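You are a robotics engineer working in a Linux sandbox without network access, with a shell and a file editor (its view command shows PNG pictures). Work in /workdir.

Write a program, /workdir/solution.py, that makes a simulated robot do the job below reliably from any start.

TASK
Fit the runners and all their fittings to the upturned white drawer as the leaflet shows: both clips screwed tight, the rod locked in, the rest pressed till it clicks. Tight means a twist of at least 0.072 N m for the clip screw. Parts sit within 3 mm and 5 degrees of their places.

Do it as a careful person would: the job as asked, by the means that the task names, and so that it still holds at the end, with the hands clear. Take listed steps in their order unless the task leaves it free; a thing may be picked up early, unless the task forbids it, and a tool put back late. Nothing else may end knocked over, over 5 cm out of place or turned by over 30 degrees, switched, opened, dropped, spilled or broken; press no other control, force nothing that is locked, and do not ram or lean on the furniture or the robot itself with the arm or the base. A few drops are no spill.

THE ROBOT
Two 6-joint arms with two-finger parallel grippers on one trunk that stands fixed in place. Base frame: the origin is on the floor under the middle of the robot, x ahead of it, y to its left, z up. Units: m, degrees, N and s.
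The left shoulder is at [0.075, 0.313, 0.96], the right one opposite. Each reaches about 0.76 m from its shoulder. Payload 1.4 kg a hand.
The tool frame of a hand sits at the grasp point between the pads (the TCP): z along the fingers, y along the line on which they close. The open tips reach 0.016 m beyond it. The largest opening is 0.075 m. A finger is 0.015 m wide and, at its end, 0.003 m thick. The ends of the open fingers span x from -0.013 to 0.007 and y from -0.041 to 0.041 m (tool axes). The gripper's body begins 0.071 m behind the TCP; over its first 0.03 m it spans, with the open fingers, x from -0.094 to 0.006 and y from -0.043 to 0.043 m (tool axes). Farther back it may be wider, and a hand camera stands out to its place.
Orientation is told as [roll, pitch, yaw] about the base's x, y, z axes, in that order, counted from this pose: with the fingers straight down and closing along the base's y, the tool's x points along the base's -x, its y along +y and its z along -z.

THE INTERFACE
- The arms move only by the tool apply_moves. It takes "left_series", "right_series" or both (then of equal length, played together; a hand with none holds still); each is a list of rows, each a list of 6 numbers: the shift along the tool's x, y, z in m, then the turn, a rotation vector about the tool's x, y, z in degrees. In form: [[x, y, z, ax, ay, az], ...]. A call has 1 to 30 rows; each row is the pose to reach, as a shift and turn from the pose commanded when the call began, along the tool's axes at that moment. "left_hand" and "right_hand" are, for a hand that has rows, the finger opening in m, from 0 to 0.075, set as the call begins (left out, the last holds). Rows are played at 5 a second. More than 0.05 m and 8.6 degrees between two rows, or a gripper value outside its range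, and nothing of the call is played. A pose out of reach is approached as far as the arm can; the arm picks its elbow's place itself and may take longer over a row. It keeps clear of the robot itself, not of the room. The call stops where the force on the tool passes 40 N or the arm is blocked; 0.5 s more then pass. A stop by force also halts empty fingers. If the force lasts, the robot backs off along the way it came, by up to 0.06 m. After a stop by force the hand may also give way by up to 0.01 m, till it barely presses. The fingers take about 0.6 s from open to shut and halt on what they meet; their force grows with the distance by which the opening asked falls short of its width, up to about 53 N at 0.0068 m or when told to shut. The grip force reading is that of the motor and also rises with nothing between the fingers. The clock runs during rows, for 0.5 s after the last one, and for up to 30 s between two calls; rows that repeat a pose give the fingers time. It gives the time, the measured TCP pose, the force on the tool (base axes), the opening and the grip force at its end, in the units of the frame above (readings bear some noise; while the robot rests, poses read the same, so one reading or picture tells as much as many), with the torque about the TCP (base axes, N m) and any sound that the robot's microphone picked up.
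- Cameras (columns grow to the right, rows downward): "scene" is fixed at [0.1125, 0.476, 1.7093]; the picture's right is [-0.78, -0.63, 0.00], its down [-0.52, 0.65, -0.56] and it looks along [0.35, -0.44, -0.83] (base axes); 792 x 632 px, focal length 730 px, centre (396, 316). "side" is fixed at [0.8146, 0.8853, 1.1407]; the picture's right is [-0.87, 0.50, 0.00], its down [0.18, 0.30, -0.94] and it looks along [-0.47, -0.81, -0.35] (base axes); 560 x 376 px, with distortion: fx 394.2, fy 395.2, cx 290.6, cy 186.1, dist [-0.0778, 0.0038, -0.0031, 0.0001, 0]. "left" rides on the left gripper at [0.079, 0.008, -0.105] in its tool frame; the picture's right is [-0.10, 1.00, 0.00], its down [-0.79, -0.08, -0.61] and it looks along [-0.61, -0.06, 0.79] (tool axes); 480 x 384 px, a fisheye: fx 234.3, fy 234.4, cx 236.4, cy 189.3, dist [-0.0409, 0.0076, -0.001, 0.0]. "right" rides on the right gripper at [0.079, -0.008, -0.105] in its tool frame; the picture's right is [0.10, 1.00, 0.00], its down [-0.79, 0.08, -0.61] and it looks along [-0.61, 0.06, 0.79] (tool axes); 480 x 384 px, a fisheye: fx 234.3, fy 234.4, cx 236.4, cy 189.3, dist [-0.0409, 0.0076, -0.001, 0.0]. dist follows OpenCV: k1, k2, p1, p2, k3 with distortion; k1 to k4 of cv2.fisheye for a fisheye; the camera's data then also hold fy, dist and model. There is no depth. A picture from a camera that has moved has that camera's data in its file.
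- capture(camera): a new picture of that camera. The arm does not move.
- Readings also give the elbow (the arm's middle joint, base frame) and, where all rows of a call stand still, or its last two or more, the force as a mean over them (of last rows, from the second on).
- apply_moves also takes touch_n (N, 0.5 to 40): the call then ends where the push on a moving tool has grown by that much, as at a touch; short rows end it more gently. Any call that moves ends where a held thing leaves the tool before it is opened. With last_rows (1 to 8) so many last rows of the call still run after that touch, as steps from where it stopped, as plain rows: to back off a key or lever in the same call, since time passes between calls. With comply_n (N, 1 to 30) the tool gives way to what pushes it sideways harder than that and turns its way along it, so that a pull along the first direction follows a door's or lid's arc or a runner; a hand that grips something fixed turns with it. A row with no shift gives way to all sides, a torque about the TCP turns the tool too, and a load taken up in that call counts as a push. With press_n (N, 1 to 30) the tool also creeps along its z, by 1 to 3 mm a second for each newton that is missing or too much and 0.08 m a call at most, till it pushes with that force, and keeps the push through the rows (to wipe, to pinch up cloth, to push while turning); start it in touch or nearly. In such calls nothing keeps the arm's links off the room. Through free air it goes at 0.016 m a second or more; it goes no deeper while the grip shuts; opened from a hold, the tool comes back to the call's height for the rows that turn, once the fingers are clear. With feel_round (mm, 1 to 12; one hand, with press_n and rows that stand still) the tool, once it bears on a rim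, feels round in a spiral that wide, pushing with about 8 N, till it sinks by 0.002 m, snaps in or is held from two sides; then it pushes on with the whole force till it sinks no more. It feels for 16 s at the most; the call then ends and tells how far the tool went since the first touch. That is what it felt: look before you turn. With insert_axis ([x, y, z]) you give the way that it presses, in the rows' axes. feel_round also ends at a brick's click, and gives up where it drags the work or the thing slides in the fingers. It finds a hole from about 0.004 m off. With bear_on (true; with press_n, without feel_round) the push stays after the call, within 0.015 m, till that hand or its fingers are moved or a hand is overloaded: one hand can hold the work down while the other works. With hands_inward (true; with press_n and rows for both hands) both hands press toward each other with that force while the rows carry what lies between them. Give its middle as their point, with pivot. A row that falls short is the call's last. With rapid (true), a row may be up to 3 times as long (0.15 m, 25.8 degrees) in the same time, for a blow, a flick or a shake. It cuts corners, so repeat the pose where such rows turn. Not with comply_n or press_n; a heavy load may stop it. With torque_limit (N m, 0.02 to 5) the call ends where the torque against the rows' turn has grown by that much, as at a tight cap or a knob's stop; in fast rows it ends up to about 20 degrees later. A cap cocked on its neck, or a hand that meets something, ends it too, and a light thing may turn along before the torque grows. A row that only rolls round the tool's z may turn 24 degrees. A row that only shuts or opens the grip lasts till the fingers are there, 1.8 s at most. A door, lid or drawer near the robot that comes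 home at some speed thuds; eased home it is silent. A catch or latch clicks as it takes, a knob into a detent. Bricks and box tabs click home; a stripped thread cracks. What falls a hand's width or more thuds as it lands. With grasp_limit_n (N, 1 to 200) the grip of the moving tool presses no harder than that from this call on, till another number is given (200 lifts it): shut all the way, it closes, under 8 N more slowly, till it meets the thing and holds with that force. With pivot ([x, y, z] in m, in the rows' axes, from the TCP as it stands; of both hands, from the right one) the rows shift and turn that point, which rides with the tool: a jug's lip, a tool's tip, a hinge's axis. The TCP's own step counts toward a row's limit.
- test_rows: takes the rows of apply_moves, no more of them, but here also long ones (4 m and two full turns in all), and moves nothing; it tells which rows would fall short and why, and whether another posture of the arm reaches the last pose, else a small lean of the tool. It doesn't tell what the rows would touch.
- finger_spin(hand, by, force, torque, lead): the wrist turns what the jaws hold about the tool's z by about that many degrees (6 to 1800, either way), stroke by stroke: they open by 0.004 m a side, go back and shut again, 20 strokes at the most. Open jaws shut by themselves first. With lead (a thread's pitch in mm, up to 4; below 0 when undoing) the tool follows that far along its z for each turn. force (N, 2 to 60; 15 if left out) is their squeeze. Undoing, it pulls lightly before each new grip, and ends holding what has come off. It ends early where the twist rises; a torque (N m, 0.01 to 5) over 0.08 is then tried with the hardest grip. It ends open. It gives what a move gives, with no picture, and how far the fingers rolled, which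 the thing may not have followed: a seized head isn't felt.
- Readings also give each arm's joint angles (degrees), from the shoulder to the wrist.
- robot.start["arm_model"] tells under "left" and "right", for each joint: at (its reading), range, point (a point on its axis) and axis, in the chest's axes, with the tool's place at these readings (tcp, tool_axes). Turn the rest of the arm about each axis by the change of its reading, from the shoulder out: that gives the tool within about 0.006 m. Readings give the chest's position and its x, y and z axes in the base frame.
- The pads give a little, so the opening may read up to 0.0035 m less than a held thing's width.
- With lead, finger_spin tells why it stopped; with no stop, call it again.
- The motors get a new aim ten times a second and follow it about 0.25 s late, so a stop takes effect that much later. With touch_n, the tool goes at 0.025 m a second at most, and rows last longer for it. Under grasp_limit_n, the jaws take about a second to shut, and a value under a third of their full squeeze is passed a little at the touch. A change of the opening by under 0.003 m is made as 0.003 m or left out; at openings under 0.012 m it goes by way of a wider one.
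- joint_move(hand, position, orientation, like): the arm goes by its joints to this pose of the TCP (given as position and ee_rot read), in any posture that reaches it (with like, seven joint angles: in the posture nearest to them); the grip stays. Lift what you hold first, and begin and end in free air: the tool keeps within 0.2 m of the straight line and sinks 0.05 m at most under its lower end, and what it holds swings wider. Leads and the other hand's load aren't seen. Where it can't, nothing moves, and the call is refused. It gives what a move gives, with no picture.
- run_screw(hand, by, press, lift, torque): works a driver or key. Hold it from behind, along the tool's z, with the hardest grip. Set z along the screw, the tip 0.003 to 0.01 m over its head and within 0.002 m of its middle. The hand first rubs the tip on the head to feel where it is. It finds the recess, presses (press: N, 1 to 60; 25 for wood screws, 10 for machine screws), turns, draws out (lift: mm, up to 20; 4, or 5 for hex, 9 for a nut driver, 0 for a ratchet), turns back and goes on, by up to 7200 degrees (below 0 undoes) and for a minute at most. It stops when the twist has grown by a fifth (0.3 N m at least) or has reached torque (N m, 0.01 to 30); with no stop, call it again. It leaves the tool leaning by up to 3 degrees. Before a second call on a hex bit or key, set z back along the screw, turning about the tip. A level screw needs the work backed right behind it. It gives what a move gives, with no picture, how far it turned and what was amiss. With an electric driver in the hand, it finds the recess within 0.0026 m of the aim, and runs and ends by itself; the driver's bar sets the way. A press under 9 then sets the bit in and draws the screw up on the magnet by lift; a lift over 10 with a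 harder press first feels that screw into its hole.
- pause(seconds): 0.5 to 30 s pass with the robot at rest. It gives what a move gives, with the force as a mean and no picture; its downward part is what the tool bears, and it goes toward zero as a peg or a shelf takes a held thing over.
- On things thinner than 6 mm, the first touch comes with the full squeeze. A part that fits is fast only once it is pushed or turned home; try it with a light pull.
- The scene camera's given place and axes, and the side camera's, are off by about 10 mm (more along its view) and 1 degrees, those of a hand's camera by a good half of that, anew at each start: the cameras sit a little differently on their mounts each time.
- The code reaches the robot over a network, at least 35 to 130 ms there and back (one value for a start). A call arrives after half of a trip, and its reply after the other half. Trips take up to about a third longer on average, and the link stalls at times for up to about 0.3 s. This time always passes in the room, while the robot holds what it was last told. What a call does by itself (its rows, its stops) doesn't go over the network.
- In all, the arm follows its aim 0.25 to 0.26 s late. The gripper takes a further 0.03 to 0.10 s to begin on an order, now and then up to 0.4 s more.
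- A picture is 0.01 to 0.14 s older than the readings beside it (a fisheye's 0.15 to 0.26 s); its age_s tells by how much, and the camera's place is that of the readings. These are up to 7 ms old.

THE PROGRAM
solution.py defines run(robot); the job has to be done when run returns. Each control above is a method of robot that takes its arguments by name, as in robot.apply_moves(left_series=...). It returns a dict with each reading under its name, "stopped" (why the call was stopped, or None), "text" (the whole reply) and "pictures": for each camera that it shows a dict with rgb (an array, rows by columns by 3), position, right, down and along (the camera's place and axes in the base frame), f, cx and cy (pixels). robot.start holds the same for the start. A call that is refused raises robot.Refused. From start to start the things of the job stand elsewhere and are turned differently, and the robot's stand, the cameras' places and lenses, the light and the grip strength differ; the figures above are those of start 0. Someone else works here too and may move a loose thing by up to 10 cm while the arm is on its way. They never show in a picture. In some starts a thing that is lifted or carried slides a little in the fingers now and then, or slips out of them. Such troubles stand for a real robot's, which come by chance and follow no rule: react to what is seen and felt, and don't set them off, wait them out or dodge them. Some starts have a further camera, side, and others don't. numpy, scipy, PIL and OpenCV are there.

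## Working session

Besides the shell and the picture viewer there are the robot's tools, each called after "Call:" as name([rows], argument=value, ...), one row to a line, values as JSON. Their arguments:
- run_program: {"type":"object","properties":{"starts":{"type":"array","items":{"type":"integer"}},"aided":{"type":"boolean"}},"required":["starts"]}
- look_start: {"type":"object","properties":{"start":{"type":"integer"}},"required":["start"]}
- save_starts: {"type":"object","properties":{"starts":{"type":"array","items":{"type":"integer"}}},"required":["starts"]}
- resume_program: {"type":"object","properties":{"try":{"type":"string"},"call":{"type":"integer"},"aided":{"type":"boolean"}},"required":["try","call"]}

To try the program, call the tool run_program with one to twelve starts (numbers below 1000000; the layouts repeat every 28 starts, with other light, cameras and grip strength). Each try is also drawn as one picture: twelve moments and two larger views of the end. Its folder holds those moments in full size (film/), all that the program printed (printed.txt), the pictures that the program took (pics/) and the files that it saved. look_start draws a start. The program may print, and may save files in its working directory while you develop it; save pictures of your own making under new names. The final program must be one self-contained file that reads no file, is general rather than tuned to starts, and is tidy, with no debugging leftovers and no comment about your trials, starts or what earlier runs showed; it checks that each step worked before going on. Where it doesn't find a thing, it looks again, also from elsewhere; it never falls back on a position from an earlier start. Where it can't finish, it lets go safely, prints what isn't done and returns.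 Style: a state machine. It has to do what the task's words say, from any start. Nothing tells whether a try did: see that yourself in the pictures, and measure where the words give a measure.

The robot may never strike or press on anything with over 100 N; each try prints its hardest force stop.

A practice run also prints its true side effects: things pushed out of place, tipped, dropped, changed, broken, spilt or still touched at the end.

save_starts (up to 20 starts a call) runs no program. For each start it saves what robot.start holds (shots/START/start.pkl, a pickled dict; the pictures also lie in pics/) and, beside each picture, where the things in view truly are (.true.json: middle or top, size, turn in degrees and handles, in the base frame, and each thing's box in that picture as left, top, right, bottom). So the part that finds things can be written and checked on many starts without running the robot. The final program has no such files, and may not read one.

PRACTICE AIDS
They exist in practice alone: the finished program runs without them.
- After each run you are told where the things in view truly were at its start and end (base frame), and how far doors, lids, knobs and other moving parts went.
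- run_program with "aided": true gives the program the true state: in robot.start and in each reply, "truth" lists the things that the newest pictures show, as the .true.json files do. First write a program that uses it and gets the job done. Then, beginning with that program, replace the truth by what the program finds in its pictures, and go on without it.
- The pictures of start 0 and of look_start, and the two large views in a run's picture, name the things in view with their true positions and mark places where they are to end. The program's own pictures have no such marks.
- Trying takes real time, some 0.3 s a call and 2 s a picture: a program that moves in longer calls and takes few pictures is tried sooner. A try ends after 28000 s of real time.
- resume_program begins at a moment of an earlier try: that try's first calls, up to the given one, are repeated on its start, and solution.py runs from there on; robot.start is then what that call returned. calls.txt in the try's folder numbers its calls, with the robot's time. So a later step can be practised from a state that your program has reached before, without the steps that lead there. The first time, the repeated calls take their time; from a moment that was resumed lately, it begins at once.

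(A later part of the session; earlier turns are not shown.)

View /workdir/v/a.png

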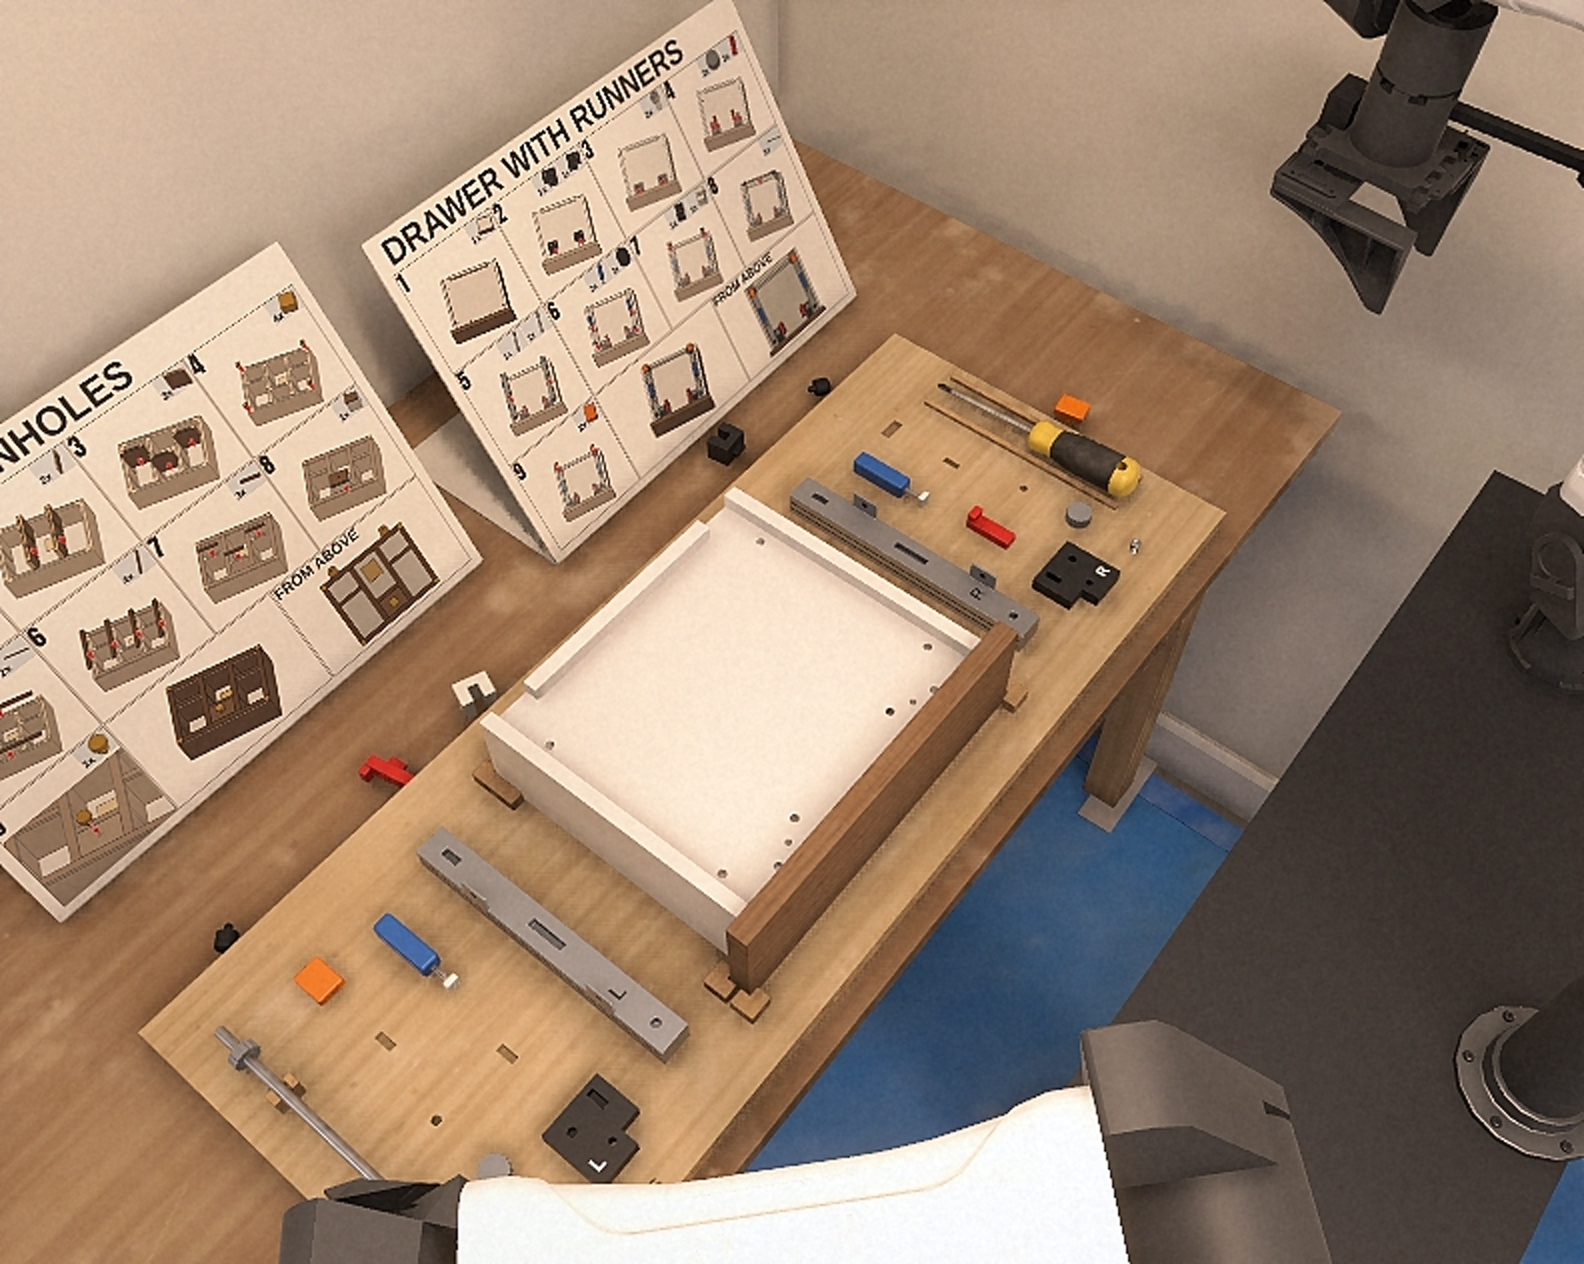

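View /workdir/v/b.png

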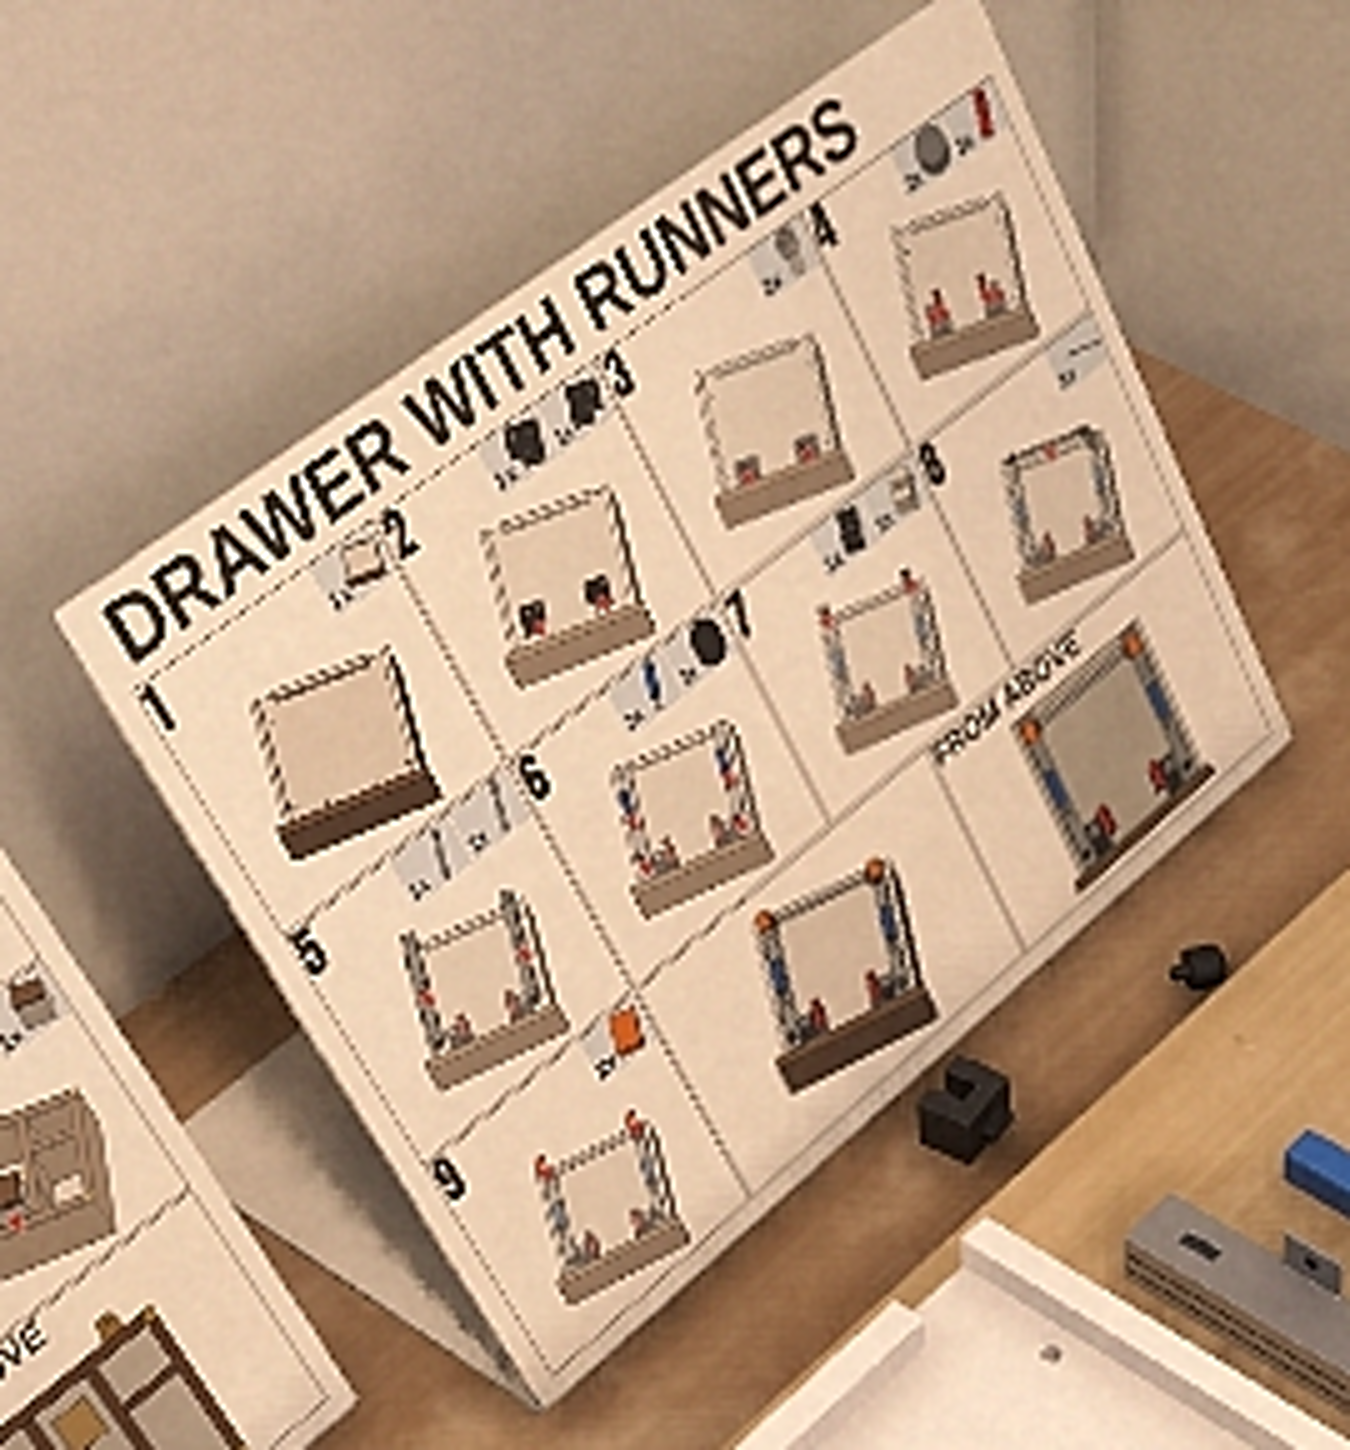

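```bash
cd /workdir; cat > tools/b.py <<'E'
import pickle, json, numpy as np, cv2,sys
for s in range(0,30):
    t=json.load(open(f'shots/{s}/pics/000_scene.true.json'))
    st=pickle.load(open(f'shots/{s}/start.pkl','rb'))
    print('==',s,list(st['pictures']),st['pictures']['scene']['position'],st['pictures']['scene']['rgb'].shape, st['chest position'],st['chest axes'][0],len(t['things']))
    if s<4:
      for x in t['things']:
        print('  ',x['name'],x['centre'],x['size'],x['yaw'],x['tilt'],x['foot_top_z'],{k:v for k,v in x.items() if k not in('name','centre','size','yaw','tilt','foot_top_z','box')})
ims=[cv2.resize(cv2.imread(f'shots/{s}/pics/000_scene.png'),(660,527)) for s in range(1,10)]
cv2.imwrite('v/a.png',np.vstack([np.hstack(ims[i*3:i*3+3]) for i in range(3)]))
E
python3 tools/b.py
```

```text
== 0 ['scene', 'right', 'left', 'side'] [0.1125 0.476  1.7093] (632, 792, 3) [-0.0001, 0.0001, 0.96] [1.0, 0.0, 0.0] 16
   left locking clip [0.388, 0.34, 0.741] [0.052, 0.052, 0.018] -90.0 0 [0.732, 0.75] {}
   right locking clip [0.388, -0.23, 0.741] [0.052, 0.052, 0.018] -90.0 0 [0.732, 0.75] {}
   pinion rod [0.503, 0.451, 0.756] [0.248, 0.02, 0.02] 0.0 9 [0.744, 0.767] {}
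   clip screw [0.368, 0.4, 0.739] [0.009, 0.009, 0.022] -90.0 0 [0.728, 0.75] {}
   release lever [0.7, 0.24, 0.727] [0.014, 0.042, 0.025] -86.0 90 [0.72, 0.734] {}
   height wheel [0.423, 0.4, 0.739] [0.022, 0.022, 0.017] -90.0 0 [0.731, 0.748] {}
   left runner [0.503, 0.267, 0.754] [0.026, 0.234, 0.044] -90.0 0 [0.732, 0.776] {}
   end buffer [0.691, 0.403, 0.728] [0.016, 0.016, 0.021] 44.0 91 [0.717, 0.739] {}
   soft close damper [0.568, 0.33, 0.743] [0.016, 0.073, 0.022] -90.0 0 [0.732, 0.754] {}
   white rod bearing [0.701, 0.15, 0.731] [0.022, 0.028, 0.028] -22.0 90 [0.72, 0.742] {}
   rod lock [0.608, 0.385, 0.74] [0.022, 0.028, 0.014] -90.0 0 [0.733, 0.747] {}
   clip screw [0.368, -0.29, 0.739] [0.009, 0.009, 0.022] -90.0 0 [0.728, 0.75] {}
   release lever [0.472, -0.23, 0.743] [0.014, 0.042, 0.025] -90.0 0 [0.731, 0.756] {}
   height wheel [0.423, -0.29, 0.739] [0.022, 0.022, 0.017] -90.0 0 [0.731, 0.748] {}
   right runner [0.503, -0.157, 0.754] [0.026, 0.234, 0.044] -90.0 0 [0.732, 0.776] {}
   end buffer [0.696, -0.283, 0.728] [0.016, 0.016, 0.021] -33.0 91 [0.72, 0.736] {}
== 1 ['scene', 'right', 'left', 'side'] [0.8664 0.511  1.6609] (632, 792, 3) [0.0001, 0.0002, 0.96] [1.0, -0.0004, 0.0] 16
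   left locking clip [0.388, 0.22, 0.741] [0.052, 0.052, 0.018] -90.0 0 [0.732, 0.75] {}
   right locking clip [0.388, -0.35, 0.741] [0.052, 0.052, 0.018] -90.0 0 [0.732, 0.75] {}
   pinion rod [0.503, 0.33, 0.756] [0.248, 0.02, 0.02] 0.0 9 [0.744, 0.767] {}
   clip screw [0.368, 0.28, 0.739] [0.009, 0.009, 0.022] -90.0 0 [0.728, 0.75] {}
   release lever [0.692, 0.131, 0.727] [0.014, 0.042, 0.025] -10.0 90 [0.72, 0.734] {}
   height wheel [0.553, 0.381, 0.731] [0.022, 0.022, 0.017] 175.0 90 [0.716, 0.746] {}
   left runner [0.503, 0.147, 0.754] [0.026, 0.234, 0.044] -90.0 0 [0.732, 0.776] {}
   end buffer [0.316, 0.209, 0.728] [0.016, 0.016, 0.021] -178.0 91 [0.717, 0.739] {}
   soft close damper [0.569, 0.21, 0.743] [0.016, 0.073, 0.022] -90.0 0 [0.732, 0.754] {}
   white rod bearing [0.543, 0.265, 0.746] [0.022, 0.028, 0.028] -90.0 0 [0.732, 0.76] {}
   rod lock [0.608, 0.265, 0.74] [0.022, 0.028, 0.014] -90.0 0 [0.733, 0.747] {}
   release lever [0.687, -0.373, 0.727] [0.014, 0.042, 0.025] -20.0 90 [0.72, 0.734] {}
   height wheel [0.423, -0.41, 0.739] [0.022, 0.022, 0.017] -90.0 0 [0.731, 0.748] {}
   right runner [0.503, -0.277, 0.754] [0.026, 0.234, 0.044] -90.0 0 [0.732, 0.776] {}
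   end buffer [0.69, -0.217, 0.728] [0.016, 0.016, 0.021] -108.0 91 [0.72, 0.736] {}
   soft close damper [0.568, -0.34, 0.743] [0.016, 0.073, 0.022] -90.0 0 [0.732, 0.754] {}
== 2 ['scene', 'right', 'left', 'side'] [0.7635 0.7702 1.4898] (632, 792, 3) [0.0001, 0.0001, 0.96] [1.0, -0.0004, 0.0] 16
   left locking clip [0.338, 0.27, 0.741] [0.052, 0.052, 0.018] -90.0 0 [0.732, 0.75] {}
   right locking clip [0.338, -0.3, 0.741] [0.052, 0.052, 0.018] -90.0 0 [0.732, 0.75] {}
   pinion rod [0.453, 0.38, 0.756] [0.248, 0.02, 0.02] 0.0 9 [0.744, 0.767] {}
   clip screw [0.318, 0.33, 0.739] [0.009, 0.009, 0.022] -90.0 0 [0.728, 0.75] {}
   release lever [0.43, 0.437, 0.727] [0.014, 0.042, 0.025] -88.0 90 [0.72, 0.734] {}
   height wheel [0.373, 0.33, 0.739] [0.022, 0.022, 0.017] -90.0 0 [0.731, 0.748] {}
   left runner [0.453, 0.197, 0.754] [0.026, 0.234, 0.044] -90.0 0 [0.732, 0.776] {}
   end buffer [0.346, 0.432, 0.728] [0.016, 0.016, 0.021] -115.0 91 [0.72, 0.736] {}
   soft close damper [0.519, 0.26, 0.743] [0.016, 0.073, 0.022] -90.0 0 [0.732, 0.754] {}
   white rod bearing [0.529, 0.436, 0.731] [0.022, 0.028, 0.028] -140.0 90 [0.72, 0.742] {}
   rod lock [0.651, 0.329, 0.727] [0.022, 0.028, 0.014] -61.0 0 [0.72, 0.734] {}
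   clip screw [0.318, -0.36, 0.739] [0.009, 0.009, 0.022] -90.0 0 [0.728, 0.75] {}
   release lever [0.422, -0.3, 0.743] [0.014, 0.042, 0.025] -90.0 0 [0.731, 0.756] {}
   height wheel [0.461, -0.468, 0.731] [0.022, 0.022, 0.017] 2.0 90 [0.718, 0.744] {}
   right runner [0.453, -0.227, 0.754] [0.026, 0.234, 0.044] -90.0 0 [0.732, 0.776] {}
   end buffer [0.639, -0.11, 0.728] [0.016, 0.016, 0.021] -7.0 91 [0.72, 0.736] {}
== 3 ['scene', 'right', 'left', 'side'] [0.8683 0.7495 1.4322] (632, 792, 3) [-0.0, -0.0002, 0.96] [1.0, -0.0004, 0.0] 16
   left locking clip [0.684, 0.045, 0.738] [0.052, 0.052, 0.018] 55.0 36 [0.709, 0.767] {}
   right locking clip [0.388, -0.4, 0.741] [0.052, 0.052, 0.018] -90.0 0 [0.732, 0.75] {}
   pinion rod [0.503, 0.28, 0.756] [0.248, 0.02, 0.02] 0.0 9 [0.744, 0.767] {}
   clip screw [0.368, 0.23, 0.739] [0.009, 0.009, 0.022] -90.0 0 [0.728, 0.75] {}
   release lever [0.472, 0.17, 0.743] [0.014, 0.042, 0.025] -90.0 0 [0.731, 0.756] {}
   height wheel [0.436, 0.324, 0.728] [0.022, 0.022, 0.017] -152.0 38 [0.712, 0.744] {}
   left runner [0.503, 0.097, 0.754] [0.026, 0.234, 0.044] -90.0 0 [0.732, 0.776] {}
   end buffer [0.692, 0.222, 0.728] [0.016, 0.016, 0.021] 124.0 91 [0.72, 0.736] {}
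   soft close damper [0.569, 0.16, 0.743] [0.016, 0.073, 0.022] -90.0 0 [0.732, 0.754] {}
   white rod bearing [0.57, 0.327, 0.736] [0.022, 0.028, 0.028] 89.0 113 [0.72, 0.751] {}
   rod lock [0.608, 0.215, 0.74] [0.022, 0.028, 0.014] -90.0 0 [0.733, 0.747] {}
   release lever [0.472, -0.4, 0.743] [0.014, 0.042, 0.025] -90.0 0 [0.731, 0.756] {}
   height wheel [0.423, -0.46, 0.739] [0.022, 0.022, 0.017] -90.0 0 [0.731, 0.748] {}
   right runner [0.503, -0.327, 0.754] [0.026, 0.234, 0.044] -90.0 0 [0.732, 0.776] {}
   end buffer [0.414, -0.56, 0.731] [0.016, 0.016, 0.021] -92.0 180 [0.72, 0.741] {}
   soft close damper [0.692, -0.504, 0.728] [0.016, 0.073, 0.022] 137.0 90 [0.72, 0.736] {}
== 4 ['scene', 'right', 'left', 'side'] [0.5308 0.8741 1.7585] (632, 792, 3) [0.0001, -0.0, 0.9601] [1.0, -0.0004, 0.0] 16
== 5 ['scene', 'right', 'left', 'side'] [0.6941 1.1006 1.7127] (632, 792, 3) [0.0, -0.0001, 0.9602] [1.0, 0.0, 0.0] 16
== 6 ['scene', 'right', 'left', 'side'] [0.6912 0.9958 1.7935] (632, 792, 3) [-0.0001, 0.0, 0.9599] [1.0, -0.0004, 0.0] 16
== 7 ['scene', 'right', 'left', 'side'] [0.6587 0.7337 1.6037] (632, 792, 3) [-0.0001, -0.0002, 0.96] [1.0, -0.0004, 0.0] 16
== 8 ['scene', 'right', 'left', 'side'] [0.7968 0.9243 1.8568] (632, 792, 3) [-0.0001, -0.0, 0.96] [1.0, -0.0004, 0.0] 16
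== 9 ['scene', 'right', 'left', 'side'] [0.6846 0.7541 1.554 ] (632, 792, 3) [-0.0001, -0.0001, 0.9602] [1.0, -0.0004, 0.0] 16
== 10 ['scene', 'right', 'left', 'side'] [0.7566 0.6864 1.4666] (632, 792, 3) [0.0, -0.0, 0.96] [1.0, -0.0004, 0.0] 16
== 11 ['scene', 'right', 'left', 'side'] [0.762  0.7501 1.5642] (632, 792, 3) [0.0, 0.0, 0.96] [1.0, -0.0004, 0.0] 16
== 12 ['scene', 'right', 'left', 'side'] [0.6763 0.6416 1.6557] (632, 792, 3) [-0.0, -0.0001, 0.9601] [1.0, -0.0004, 0.0] 16
== 13 ['scene', 'right', 'left', 'side'] [-0.2406  0.4674  1.4433] (632, 792, 3) [-0.0001, 0.0, 0.9599] [1.0, -0.0004, 0.0] 16
== 14 ['scene', 'right', 'left', 'side'] [-0.3376  0.6694  1.4741] (632, 792, 3) [0.0001, -0.0002, 0.9598] [1.0, -0.0004, 0.0] 16
== 15 ['scene', 'right', 'left', 'side'] [0.0236 0.0023 1.4725] (632, 792, 3) [0.0, 0.0002, 0.9601] [1.0, -0.0004, 0.0] 16
== 16 ['scene', 'right', 'left', 'side'] [ 0.0224 -0.0107  1.472 ] (632, 792, 3) [0.0002, 0.0, 0.96] [1.0, -0.0004, 0.0] 16
== 17 ['scene', 'right', 'left', 'side'] [0.7269 0.5129 1.7397] (632, 792, 3) [0.0002, -0.0001, 0.96] [1.0, -0.0004, 0.0] 16
== 18 ['scene', 'right', 'left', 'side'] [0.8335 1.1155 1.6085] (632, 792, 3) [-0.0001, 0.0, 0.96] [1.0, -0.0004, 0.0] 16
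== 19 ['scene', 'right', 'left', 'side'] [0.7237 0.7974 1.5067] (632, 792, 3) [-0.0001, -0.0002, 0.9601] [1.0, -0.0004, 0.0] 16
== 20 ['scene', 'right', 'left', 'side'] [0.5327 0.8494 1.4903] (632, 792, 3) [0.0001, -0.0, 0.96] [1.0, -0.0004, 0.0] 16
== 21 ['scene', 'right', 'left', 'side'] [0.8393 0.5787 1.6726] (632, 792, 3) [0.0001, 0.0001, 0.96] [1.0, -0.0004, 0.0] 16
== 22 ['scene', 'right', 'left', 'side'] [0.7281 0.8324 1.8841] (632, 792, 3) [-0.0001, 0.0001, 0.9599] [1.0, -0.0004, 0.0] 16
== 23 ['scene', 'right', 'left', 'side'] [0.8468 0.697  2.0043] (632, 792, 3) [0.0, -0.0001, 0.9601] [1.0, -0.0004, 0.0] 16
== 24 ['scene', 'right', 'left', 'side'] [0.5173 1.259  1.6054] (632, 792, 3) [-0.0, 0.0, 0.96] [1.0, -0.0004, 0.0] 16
== 25 ['scene', 'right', 'left', 'side'] [0.5792 0.9635 1.9082] (632, 792, 3) [0.0001, -0.0002, 0.9601] [1.0, -0.0004, 0.0] 16
== 26 ['scene', 'right', 'left', 'side'] [0.6137 0.9289 1.9717] (632, 792, 3) [0.0001, 0.0, 0.96] [1.0, -0.0004, 0.0] 16
== 27 ['scene', 'right', 'left', 'side'] [0.6217 0.8393 1.4434] (632, 792, 3) [0.0001, -0.0001, 0.9597] [1.0, -0.0004, 0.0] 16
== 28 ['scene', 'right', 'left', 'side'] [0.5605 0.8909 1.9196] (632, 792, 3) [-0.0001, -0.0002, 0.96] [1.0, -0.0004, 0.0] 16
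== 29 ['scene', 'right', 'left', 'side'] [0.6069 0.8051 1.453 ] (632, 792, 3) [0.0001, -0.0001, 0.96] [1.0, -0.0004, 0.0] 16
```

View /workdir/v/a.png

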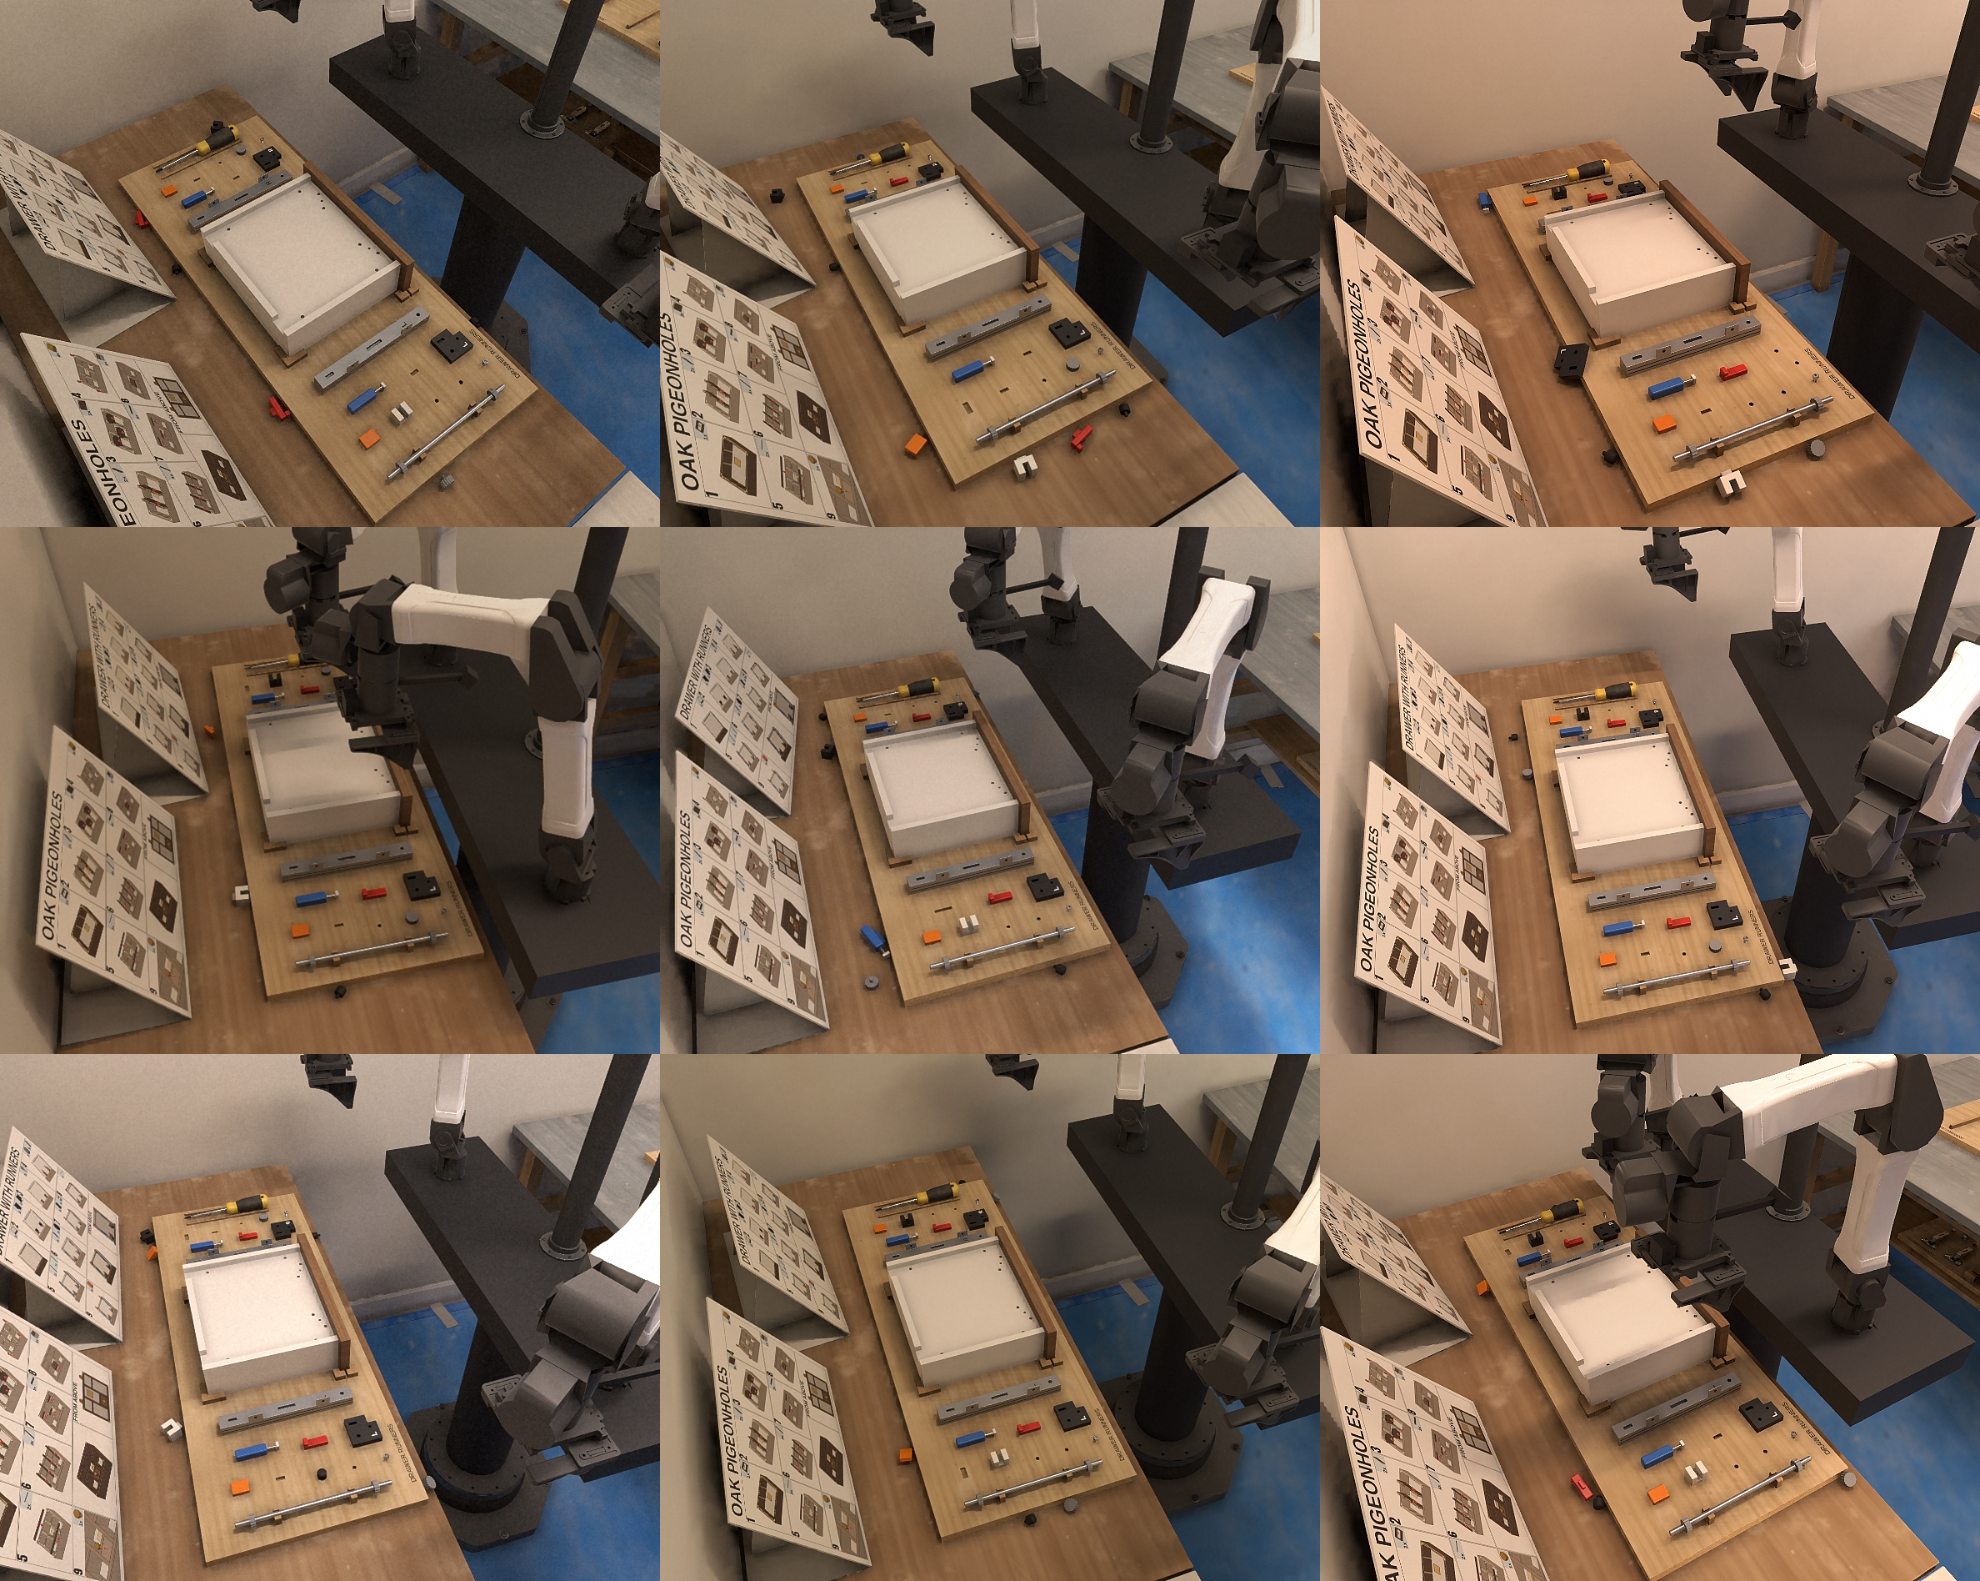

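```bash
cd /workdir; cat > tools/b.py <<'E'
import pickle, json, numpy as np, cv2,sys
for s in range(0,30):
    th={}
    for c in ['scene','left','right','side']:
        t=json.load(open(f'shots/{s}/pics/000_{c}.true.json'))
        for x in t['things']: th[(x['name'],tuple(x['centre']))]=x
    rod=[x for x in th.values() if x['name']=='left runner'][0]
    cx,cy=rod['centre'][0],rod['centre'][1]-0.212
    print('==',s,len(th),'centre %.3f %.3f'%(cx,cy),rod['yaw'])
    for x in th.values():
        if x['foot_top_z'][0]<0.727 or x['name'] not in ('left locking clip','right locking clip','pinion rod','clip screw','release lever','height wheel','left runner','right runner','end buffer','soft close damper','white rod bearing','rod lock'):
            print('   %-20s abs %.3f %.3f %.3f rel %.3f %.3f'%(x['name'],*x['centre'],x['centre'][0]-cx,x['centre'][1]-cy),x['yaw'],x['tilt'],x['size'] if x['foot_top_z'][0]>=0.727 else '')
E
python3 tools/b.py
```

```text
== 0 16 centre 0.503 0.055 -90.0
   release lever        abs 0.700 0.240 0.727 rel 0.197 0.185 -86.0 90 
   end buffer           abs 0.691 0.403 0.728 rel 0.188 0.348 44.0 91 
   white rod bearing    abs 0.701 0.150 0.731 rel 0.198 0.095 -22.0 90 
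   end buffer           abs 0.696 -0.283 0.728 rel 0.193 -0.338 -33.0 91 
== 1 16 centre 0.503 -0.065 -90.0
   release lever        abs 0.692 0.131 0.727 rel 0.189 0.196 -10.0 90 
   height wheel         abs 0.553 0.381 0.731 rel 0.050 0.446 175.0 90 
   end buffer           abs 0.316 0.209 0.728 rel -0.187 0.274 -178.0 91 
   release lever        abs 0.687 -0.373 0.727 rel 0.184 -0.308 -20.0 90 
   end buffer           abs 0.690 -0.217 0.728 rel 0.187 -0.152 -108.0 91 
== 2 16 centre 0.453 -0.015 -90.0
   release lever        abs 0.430 0.437 0.727 rel -0.023 0.452 -88.0 90 
   end buffer           abs 0.346 0.432 0.728 rel -0.107 0.447 -115.0 91 
   white rod bearing    abs 0.529 0.436 0.731 rel 0.076 0.451 -140.0 90 
   rod lock             abs 0.651 0.329 0.727 rel 0.198 0.344 -61.0 0 
   height wheel         abs 0.461 -0.468 0.731 rel 0.008 -0.453 2.0 90 
   end buffer           abs 0.639 -0.110 0.728 rel 0.186 -0.095 -7.0 91 
== 3 16 centre 0.503 -0.115 -90.0
   left locking clip    abs 0.684 0.045 0.738 rel 0.181 0.160 55.0 36 
   height wheel         abs 0.436 0.324 0.728 rel -0.067 0.439 -152.0 38 
   end buffer           abs 0.692 0.222 0.728 rel 0.189 0.337 124.0 91 
   white rod bearing    abs 0.570 0.327 0.736 rel 0.067 0.442 89.0 113 
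   end buffer           abs 0.414 -0.560 0.731 rel -0.089 -0.445 -92.0 180 
   soft close damper    abs 0.692 -0.504 0.728 rel 0.189 -0.389 137.0 90 
== 4 16 centre 0.353 -0.115 -90.0
   end buffer           abs 0.418 0.329 0.728 rel 0.065 0.444 139.0 91 
   white rod bearing    abs 0.544 0.117 0.731 rel 0.191 0.232 -5.0 90 
   end buffer           abs 0.207 -0.560 0.731 rel -0.146 -0.445 -96.0 145 
== 5 16 centre 0.453 0.035 -90.0
   height wheel         abs 0.669 0.410 0.728 rel 0.216 0.375 94.0 180 
   end buffer           abs 0.374 0.479 0.728 rel -0.079 0.444 130.0 91 
   soft close damper    abs 0.645 0.333 0.728 rel 0.192 0.298 178.0 90 
   height wheel         abs 0.269 -0.332 0.728 rel -0.184 -0.367 -14.0 42 
   end buffer           abs 0.640 -0.348 0.728 rel 0.187 -0.383 113.0 91 
== 6 16 centre 0.503 -0.015 -90.0
   end buffer           abs 0.367 0.426 0.728 rel -0.136 0.441 109.0 91 
   white rod bearing    abs 0.313 0.394 0.731 rel -0.190 0.409 178.0 90 
   height wheel         abs 0.691 -0.189 0.728 rel 0.188 -0.174 -16.0 0 
   end buffer           abs 0.710 -0.323 0.728 rel 0.207 -0.308 -78.0 91 
== 7 16 centre 0.553 -0.065 -90.0
   height wheel         abs 0.368 0.337 0.728 rel -0.185 0.402 129.0 38 
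   white rod bearing    abs 0.748 0.117 0.731 rel 0.195 0.182 70.0 90 
   end buffer           abs 0.367 -0.329 0.728 rel -0.186 -0.264 77.0 91 
== 8 16 centre 0.553 -0.015 -90.0
   height wheel         abs 0.503 0.427 0.728 rel -0.050 0.442 -4.0 38 
   end buffer           abs 0.579 0.429 0.728 rel 0.026 0.444 56.0 50 
   rod lock             abs 0.745 0.244 0.728 rel 0.192 0.259 -13.0 25 
   height wheel         abs 0.368 -0.377 0.728 rel -0.185 -0.362 -16.0 38 
   end buffer           abs 0.424 -0.458 0.728 rel -0.129 -0.443 -38.0 91 
== 9 16 centre 0.353 0.035 -90.0
   release lever        abs 0.550 0.291 0.729 rel 0.197 0.256 10.0 167 
   height wheel         abs 0.188 0.475 0.728 rel -0.165 0.440 170.0 38 
   end buffer           abs 0.538 0.325 0.728 rel 0.185 0.290 65.0 91 
   height wheel         abs 0.278 -0.403 0.730 rel -0.075 -0.438 -67.0 60 
   end buffer           abs 0.300 -0.412 0.728 rel -0.053 -0.447 -58.0 91 
== 10 16 centre 0.453 -0.065 -90.0
   rod lock             abs 0.496 0.379 0.727 rel 0.043 0.444 -1.0 8 
   height wheel         abs 0.265 -0.209 0.731 rel -0.188 -0.144 -72.0 90 
   end buffer           abs 0.388 -0.510 0.728 rel -0.065 -0.445 17.0 91 
== 11 16 centre 0.453 0.085 -90.0
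   height wheel         abs 0.657 0.443 0.728 rel 0.204 0.358 173.0 180 
   end buffer           abs 0.263 0.286 0.728 rel -0.190 0.201 -131.0 91 
   white rod bearing    abs 0.347 0.527 0.736 rel -0.106 0.442 91.0 113 
   rod lock             abs 0.636 0.296 0.732 rel 0.183 0.211 -90.0 51 
   end buffer           abs 0.645 -0.292 0.731 rel 0.192 -0.377 -29.0 180 
== 12 16 centre 0.503 -0.115 -90.0
   height wheel         abs 0.320 0.131 0.729 rel -0.183 0.246 -64.0 48 
   end buffer           abs 0.319 0.320 0.728 rel -0.184 0.435 140.0 91 
   rod lock             abs 0.692 0.161 0.731 rel 0.189 0.276 113.0 43 
   height wheel         abs 0.358 -0.558 0.728 rel -0.145 -0.443 152.0 0 
   end buffer           abs 0.316 -0.477 0.728 rel -0.187 -0.362 34.0 91 
== 13 16 centre 0.503 -0.065 -90.0
   soft close damper    abs 0.692 0.008 0.728 rel 0.189 0.073 -168.0 90 
   white rod bearing    abs 0.490 0.377 0.736 rel -0.013 0.442 90.0 113 
   rod lock             abs 0.698 0.268 0.727 rel 0.195 0.333 -141.0 0 
   release lever        abs 0.425 -0.511 0.727 rel -0.078 -0.446 99.0 90 
== 14 16 centre 0.353 0.085 -90.0
   clip screw           abs 0.168 0.415 0.723 rel -0.185 0.330 -107.0 82 
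   release lever        abs 0.542 0.370 0.727 rel 0.189 0.285 172.0 90 
   height wheel         abs 0.170 0.468 0.730 rel -0.183 0.383 167.0 53 
   end buffer           abs 0.306 0.546 0.728 rel -0.047 0.461 -157.0 91 
   end buffer           abs 0.539 -0.193 0.728 rel 0.186 -0.278 103.0 91 
== 15 16 centre 0.561 0.140 -178.0
   height wheel         abs 0.278 0.431 0.731 rel -0.283 0.291 -2.0 90 
   left runner          abs 0.561 0.352 0.733 rel 0.000 0.212 -178.0 90 
   end buffer           abs 0.374 -0.457 0.728 rel -0.187 -0.597 48.0 91 
== 16 16 centre 0.403 -0.115 -90.0
   height wheel         abs 0.260 0.328 0.731 rel -0.143 0.443 -176.0 90 
   end buffer           abs 0.435 0.342 0.728 rel 0.032 0.457 -160.0 91 
   height wheel         abs 0.619 -0.390 0.728 rel 0.216 -0.275 1.0 180 
   end buffer           abs 0.210 -0.474 0.728 rel -0.193 -0.359 -67.0 91 
== 17 16 centre 0.453 -0.115 -90.0
   end buffer           abs 0.288 0.331 0.730 rel -0.165 0.446 96.0 180 
   release lever        abs 0.642 -0.396 0.729 rel 0.189 -0.281 1.0 167 
   height wheel         abs 0.652 -0.296 0.731 rel 0.199 -0.181 -82.0 90 
   end buffer           abs 0.266 -0.475 0.728 rel -0.187 -0.360 -31.0 91 
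== 18 16 centre 0.503 0.035 -90.0
   height wheel         abs 0.345 0.507 0.728 rel -0.158 0.472 127.0 180 
   end buffer           abs 0.692 0.424 0.728 rel 0.189 0.389 139.0 91 
   soft close damper    abs 0.694 0.341 0.728 rel 0.191 0.306 148.0 90 
   release lever        abs 0.699 -0.332 0.727 rel 0.196 -0.367 149.0 90 
   height wheel         abs 0.513 -0.404 0.729 rel 0.010 -0.439 91.0 46 
== 19 16 centre 0.453 0.085 -90.0
   end buffer           abs 0.428 0.528 0.728 rel -0.025 0.443 -83.0 91 
   white rod bearing    abs 0.387 0.535 0.731 rel -0.066 0.450 71.0 90 
   rod lock             abs 0.643 0.448 0.727 rel 0.190 0.363 -177.0 0 
   end buffer           abs 0.477 -0.358 0.728 rel 0.024 -0.443 -9.0 91 
== 20 16 centre 0.353 -0.015 -90.0
   right locking clip   abs 0.534 -0.320 0.738 rel 0.181 -0.305 95.0 34 
   clip screw           abs 0.392 0.471 0.723 rel 0.039 0.486 -154.0 82 
   release lever        abs 0.314 0.433 0.727 rel -0.039 0.448 -85.0 90 
   end buffer           abs 0.414 0.433 0.728 rel 0.061 0.448 51.0 91 
   white rod bearing    abs 0.546 0.177 0.731 rel 0.193 0.192 -80.0 90 
== 21 16 centre 0.553 -0.065 -90.0
   height wheel         abs 0.396 0.373 0.730 rel -0.157 0.438 25.0 59 
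   end buffer           abs 0.739 0.128 0.728 rel 0.186 0.193 23.0 91 
   white rod bearing    abs 0.534 0.384 0.731 rel -0.019 0.449 -38.0 90 
   release lever        abs 0.416 -0.505 0.727 rel -0.137 -0.440 -112.0 90 
   height wheel         abs 0.369 -0.450 0.731 rel -0.184 -0.385 50.0 90 
== 22 16 centre 0.403 -0.065 -90.0
   height wheel         abs 0.438 0.380 0.731 rel 0.035 0.445 179.0 90 
   end buffer           abs 0.216 0.257 0.728 rel -0.187 0.322 -117.0 91 
   white rod bearing    abs 0.597 0.001 0.731 rel 0.194 0.066 129.0 90 
   height wheel         abs 0.218 -0.332 0.728 rel -0.185 -0.267 -17.0 38 
   end buffer           abs 0.216 -0.372 0.728 rel -0.187 -0.307 15.0 91 
== 23 16 centre 0.503 0.035 -90.0
   release lever        abs 0.695 0.362 0.727 rel 0.192 0.327 163.0 90 
   end buffer           abs 0.473 0.479 0.728 rel -0.030 0.444 -158.0 91 
   height wheel         abs 0.688 -0.208 0.728 rel 0.185 -0.243 -129.0 38 
   end buffer           abs 0.315 -0.080 0.728 rel -0.188 -0.115 130.0 91 
== 24 16 centre 0.503 0.035 -90.0
   end buffer           abs 0.428 0.493 0.728 rel -0.075 0.458 -152.0 91 
   white rod bearing    abs 0.564 0.490 0.731 rel 0.061 0.455 -66.0 90 
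   release lever        abs 0.312 -0.317 0.727 rel -0.191 -0.352 -16.0 90 
   end buffer           abs 0.316 -0.351 0.731 rel -0.187 -0.386 142.0 145 
   soft close damper    abs 0.696 -0.208 0.728 rel 0.193 -0.243 -156.0 90 
== 25 16 centre 0.453 0.035 -90.0
   end buffer           abs 0.375 0.476 0.728 rel -0.078 0.441 89.0 91 
   white rod bearing    abs 0.539 0.487 0.731 rel 0.086 0.452 98.0 90 
   height wheel         abs 0.269 -0.297 0.729 rel -0.184 -0.332 82.0 44 
== 26 16 centre 0.503 0.035 -90.0
   height wheel         abs 0.414 0.473 0.729 rel -0.089 0.438 -46.0 47 
   end buffer           abs 0.696 0.347 0.728 rel 0.193 0.312 55.0 91 
   white rod bearing    abs 0.548 0.484 0.731 rel 0.045 0.449 174.0 90 
   height wheel         abs 0.320 -0.336 0.729 rel -0.183 -0.371 98.0 48 
   end buffer           abs 0.709 -0.244 0.728 rel 0.206 -0.279 69.0 91 
== 27 16 centre 0.403 0.035 -90.0
   white rod bearing    abs 0.240 0.480 0.731 rel -0.163 0.445 -172.0 90 
   release lever        abs 0.387 -0.406 0.727 rel -0.016 -0.441 -122.0 90 
   height wheel         abs 0.593 -0.185 0.731 rel 0.190 -0.220 -90.0 90 
   end buffer           abs 0.213 -0.222 0.728 rel -0.190 -0.257 -9.0 91 
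== 28 16 centre 0.503 0.055 -90.0
   release lever        abs 0.700 0.240 0.727 rel 0.197 0.185 -86.0 90 
   end buffer           abs 0.692 0.403 0.728 rel 0.189 0.348 44.0 91 
   white rod bearing    abs 0.702 0.150 0.731 rel 0.199 0.095 -22.0 90 
   end buffer           abs 0.696 -0.283 0.728 rel 0.193 -0.338 -33.0 91 
== 29 16 centre 0.503 -0.065 -90.0
   release lever        abs 0.692 0.131 0.727 rel 0.189 0.196 -10.0 90 
   height wheel         abs 0.553 0.381 0.731 rel 0.050 0.446 175.0 90 
   end buffer           abs 0.316 0.209 0.728 rel -0.187 0.274 -178.0 91 
   release lever        abs 0.687 -0.373 0.727 rel 0.184 -0.308 -20.0 90 
   end buffer           abs 0.690 -0.217 0.728 rel 0.187 -0.152 -108.0 91 
```

Call:
look_start(start=15)

```text
t: 0.0
left_position: [0.3293, 0.2205, 0.9956]
left_ee_rot: [0.2, -0.1, -0.2]
left_ft_force: [-0.5, 1.2, 0.6]
left_moment: [0.03, 0.01, 0.01]
left_grip_width: 0.0749
left_grasp_force: 0.0
left_joint angles: [14.4, 11.2, 0.0, 88.7, 80.1, 90.2, 14.2]
left_elbow: [0.1291, 0.282, 1.219]
right_position: [0.3098, -0.1168, 0.9961]
right_ee_rot: [0.5, 0.3, 0.7]
right_ft_force: [-0.4, -0.3, 0.1]
right_moment: [0.0, -0.01, -0.01]
right_grip_width: 0.0749
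right_grasp_force: 0.1
right_joint angles: [31.7, 16.6, 0.0, 81.9, 81.5, 89.4, 31.0]
right_elbow: [0.1411, -0.25, 1.2128]
chest position: [0.0, 0.0002, 0.9601]
chest axes: [[1.0, -0.0004, 0.0], [0.0004, 1.0, 0.0], [0.0, 0.0, 1.0]]
head pan, tilt: [1.9, 63.2]
pictures: runs/003_start15/pics/000_scene.png, runs/003_start15/pics/000_right.png, runs/003_start15/pics/000_left.png, runs/003_start15/pics/000_side.png
```

View /workdir/runs/003_start15/pics/000_scene.png

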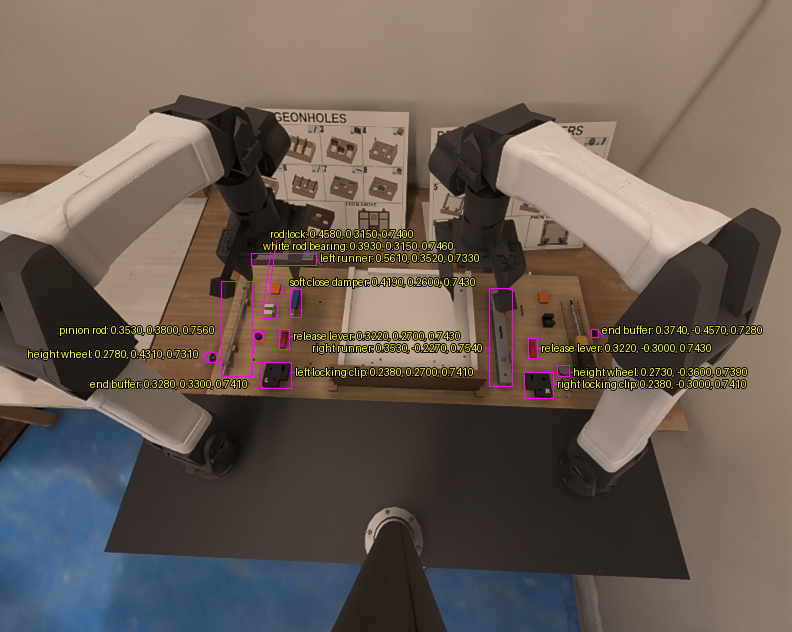

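```bash
cd /workdir; cat > tools/m.py <<'E'
import cv2,sys,numpy as np
# montage: out cols scale files...
out,cols,sc=sys.argv[1],int(sys.argv[2]),float(sys.argv[3])
ims=[]
for f in sys.argv[4:]:
    crop=None
    if ':' in f: f,c=f.split(':'); crop=list(map(int,c.split(',')))
    im=cv2.imread(f)
    if crop: im=im[crop[1]:crop[3],crop[0]:crop[2]]
    im=cv2.resize(im,None,fx=sc,fy=sc,interpolation=cv2.INTER_CUBIC if sc>1 else cv2.INTER_AREA)
    cv2.putText(im,f.split('/')[-1][:-4] if 'shots' not in f else f.split('/')[1],(3,14),0,0.5,(0,255,0),1)
    ims.append(im)
h=max(i.shape[0] for i in ims);w=max(i.shape[1] for i in ims)
rows=(len(ims)+cols-1)//cols
M=np.zeros((rows*h,cols*w,3),np.uint8)
for k,i in enumerate(ims): M[k//cols*h:k//cols*h+i.shape[0],k%cols*w:k%cols*w+i.shape[1]]=i
cv2.imwrite(out,M)
E
python3 tools/m.py v/a.png 3 0.83 shots/{10,11,12,13,14,15,16,17,18}/pics/000_scene.png; python3 tools/m.py v/b.png 3 0.83 shots/{19,20,21,22,23,24,25,26,27}/pics/000_scene.png; cat shots/15/pics/000_scene.json;  cat shots/16/pics/000_scene.json
```

```text
{"position": [0.0236, 0.0023, 1.4725], "right": [0.0326, -0.9995, 0.0], "down": [-0.8923, -0.0291, -0.4506], "along": [0.4504, 0.0147, -0.8927], "f": 349.3, "cx": 396.0, "cy": 316.0, "age_s": 0.05}{"position": [0.0224, -0.0107, 1.472], "right": [-0.1551, -0.9879, 0.0], "down": [-0.8847, 0.1389, -0.4449], "along": [0.4396, -0.069, -0.8956], "f": 394.7, "cx": 396.0, "cy": 316.0, "age_s": 0.015}
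```

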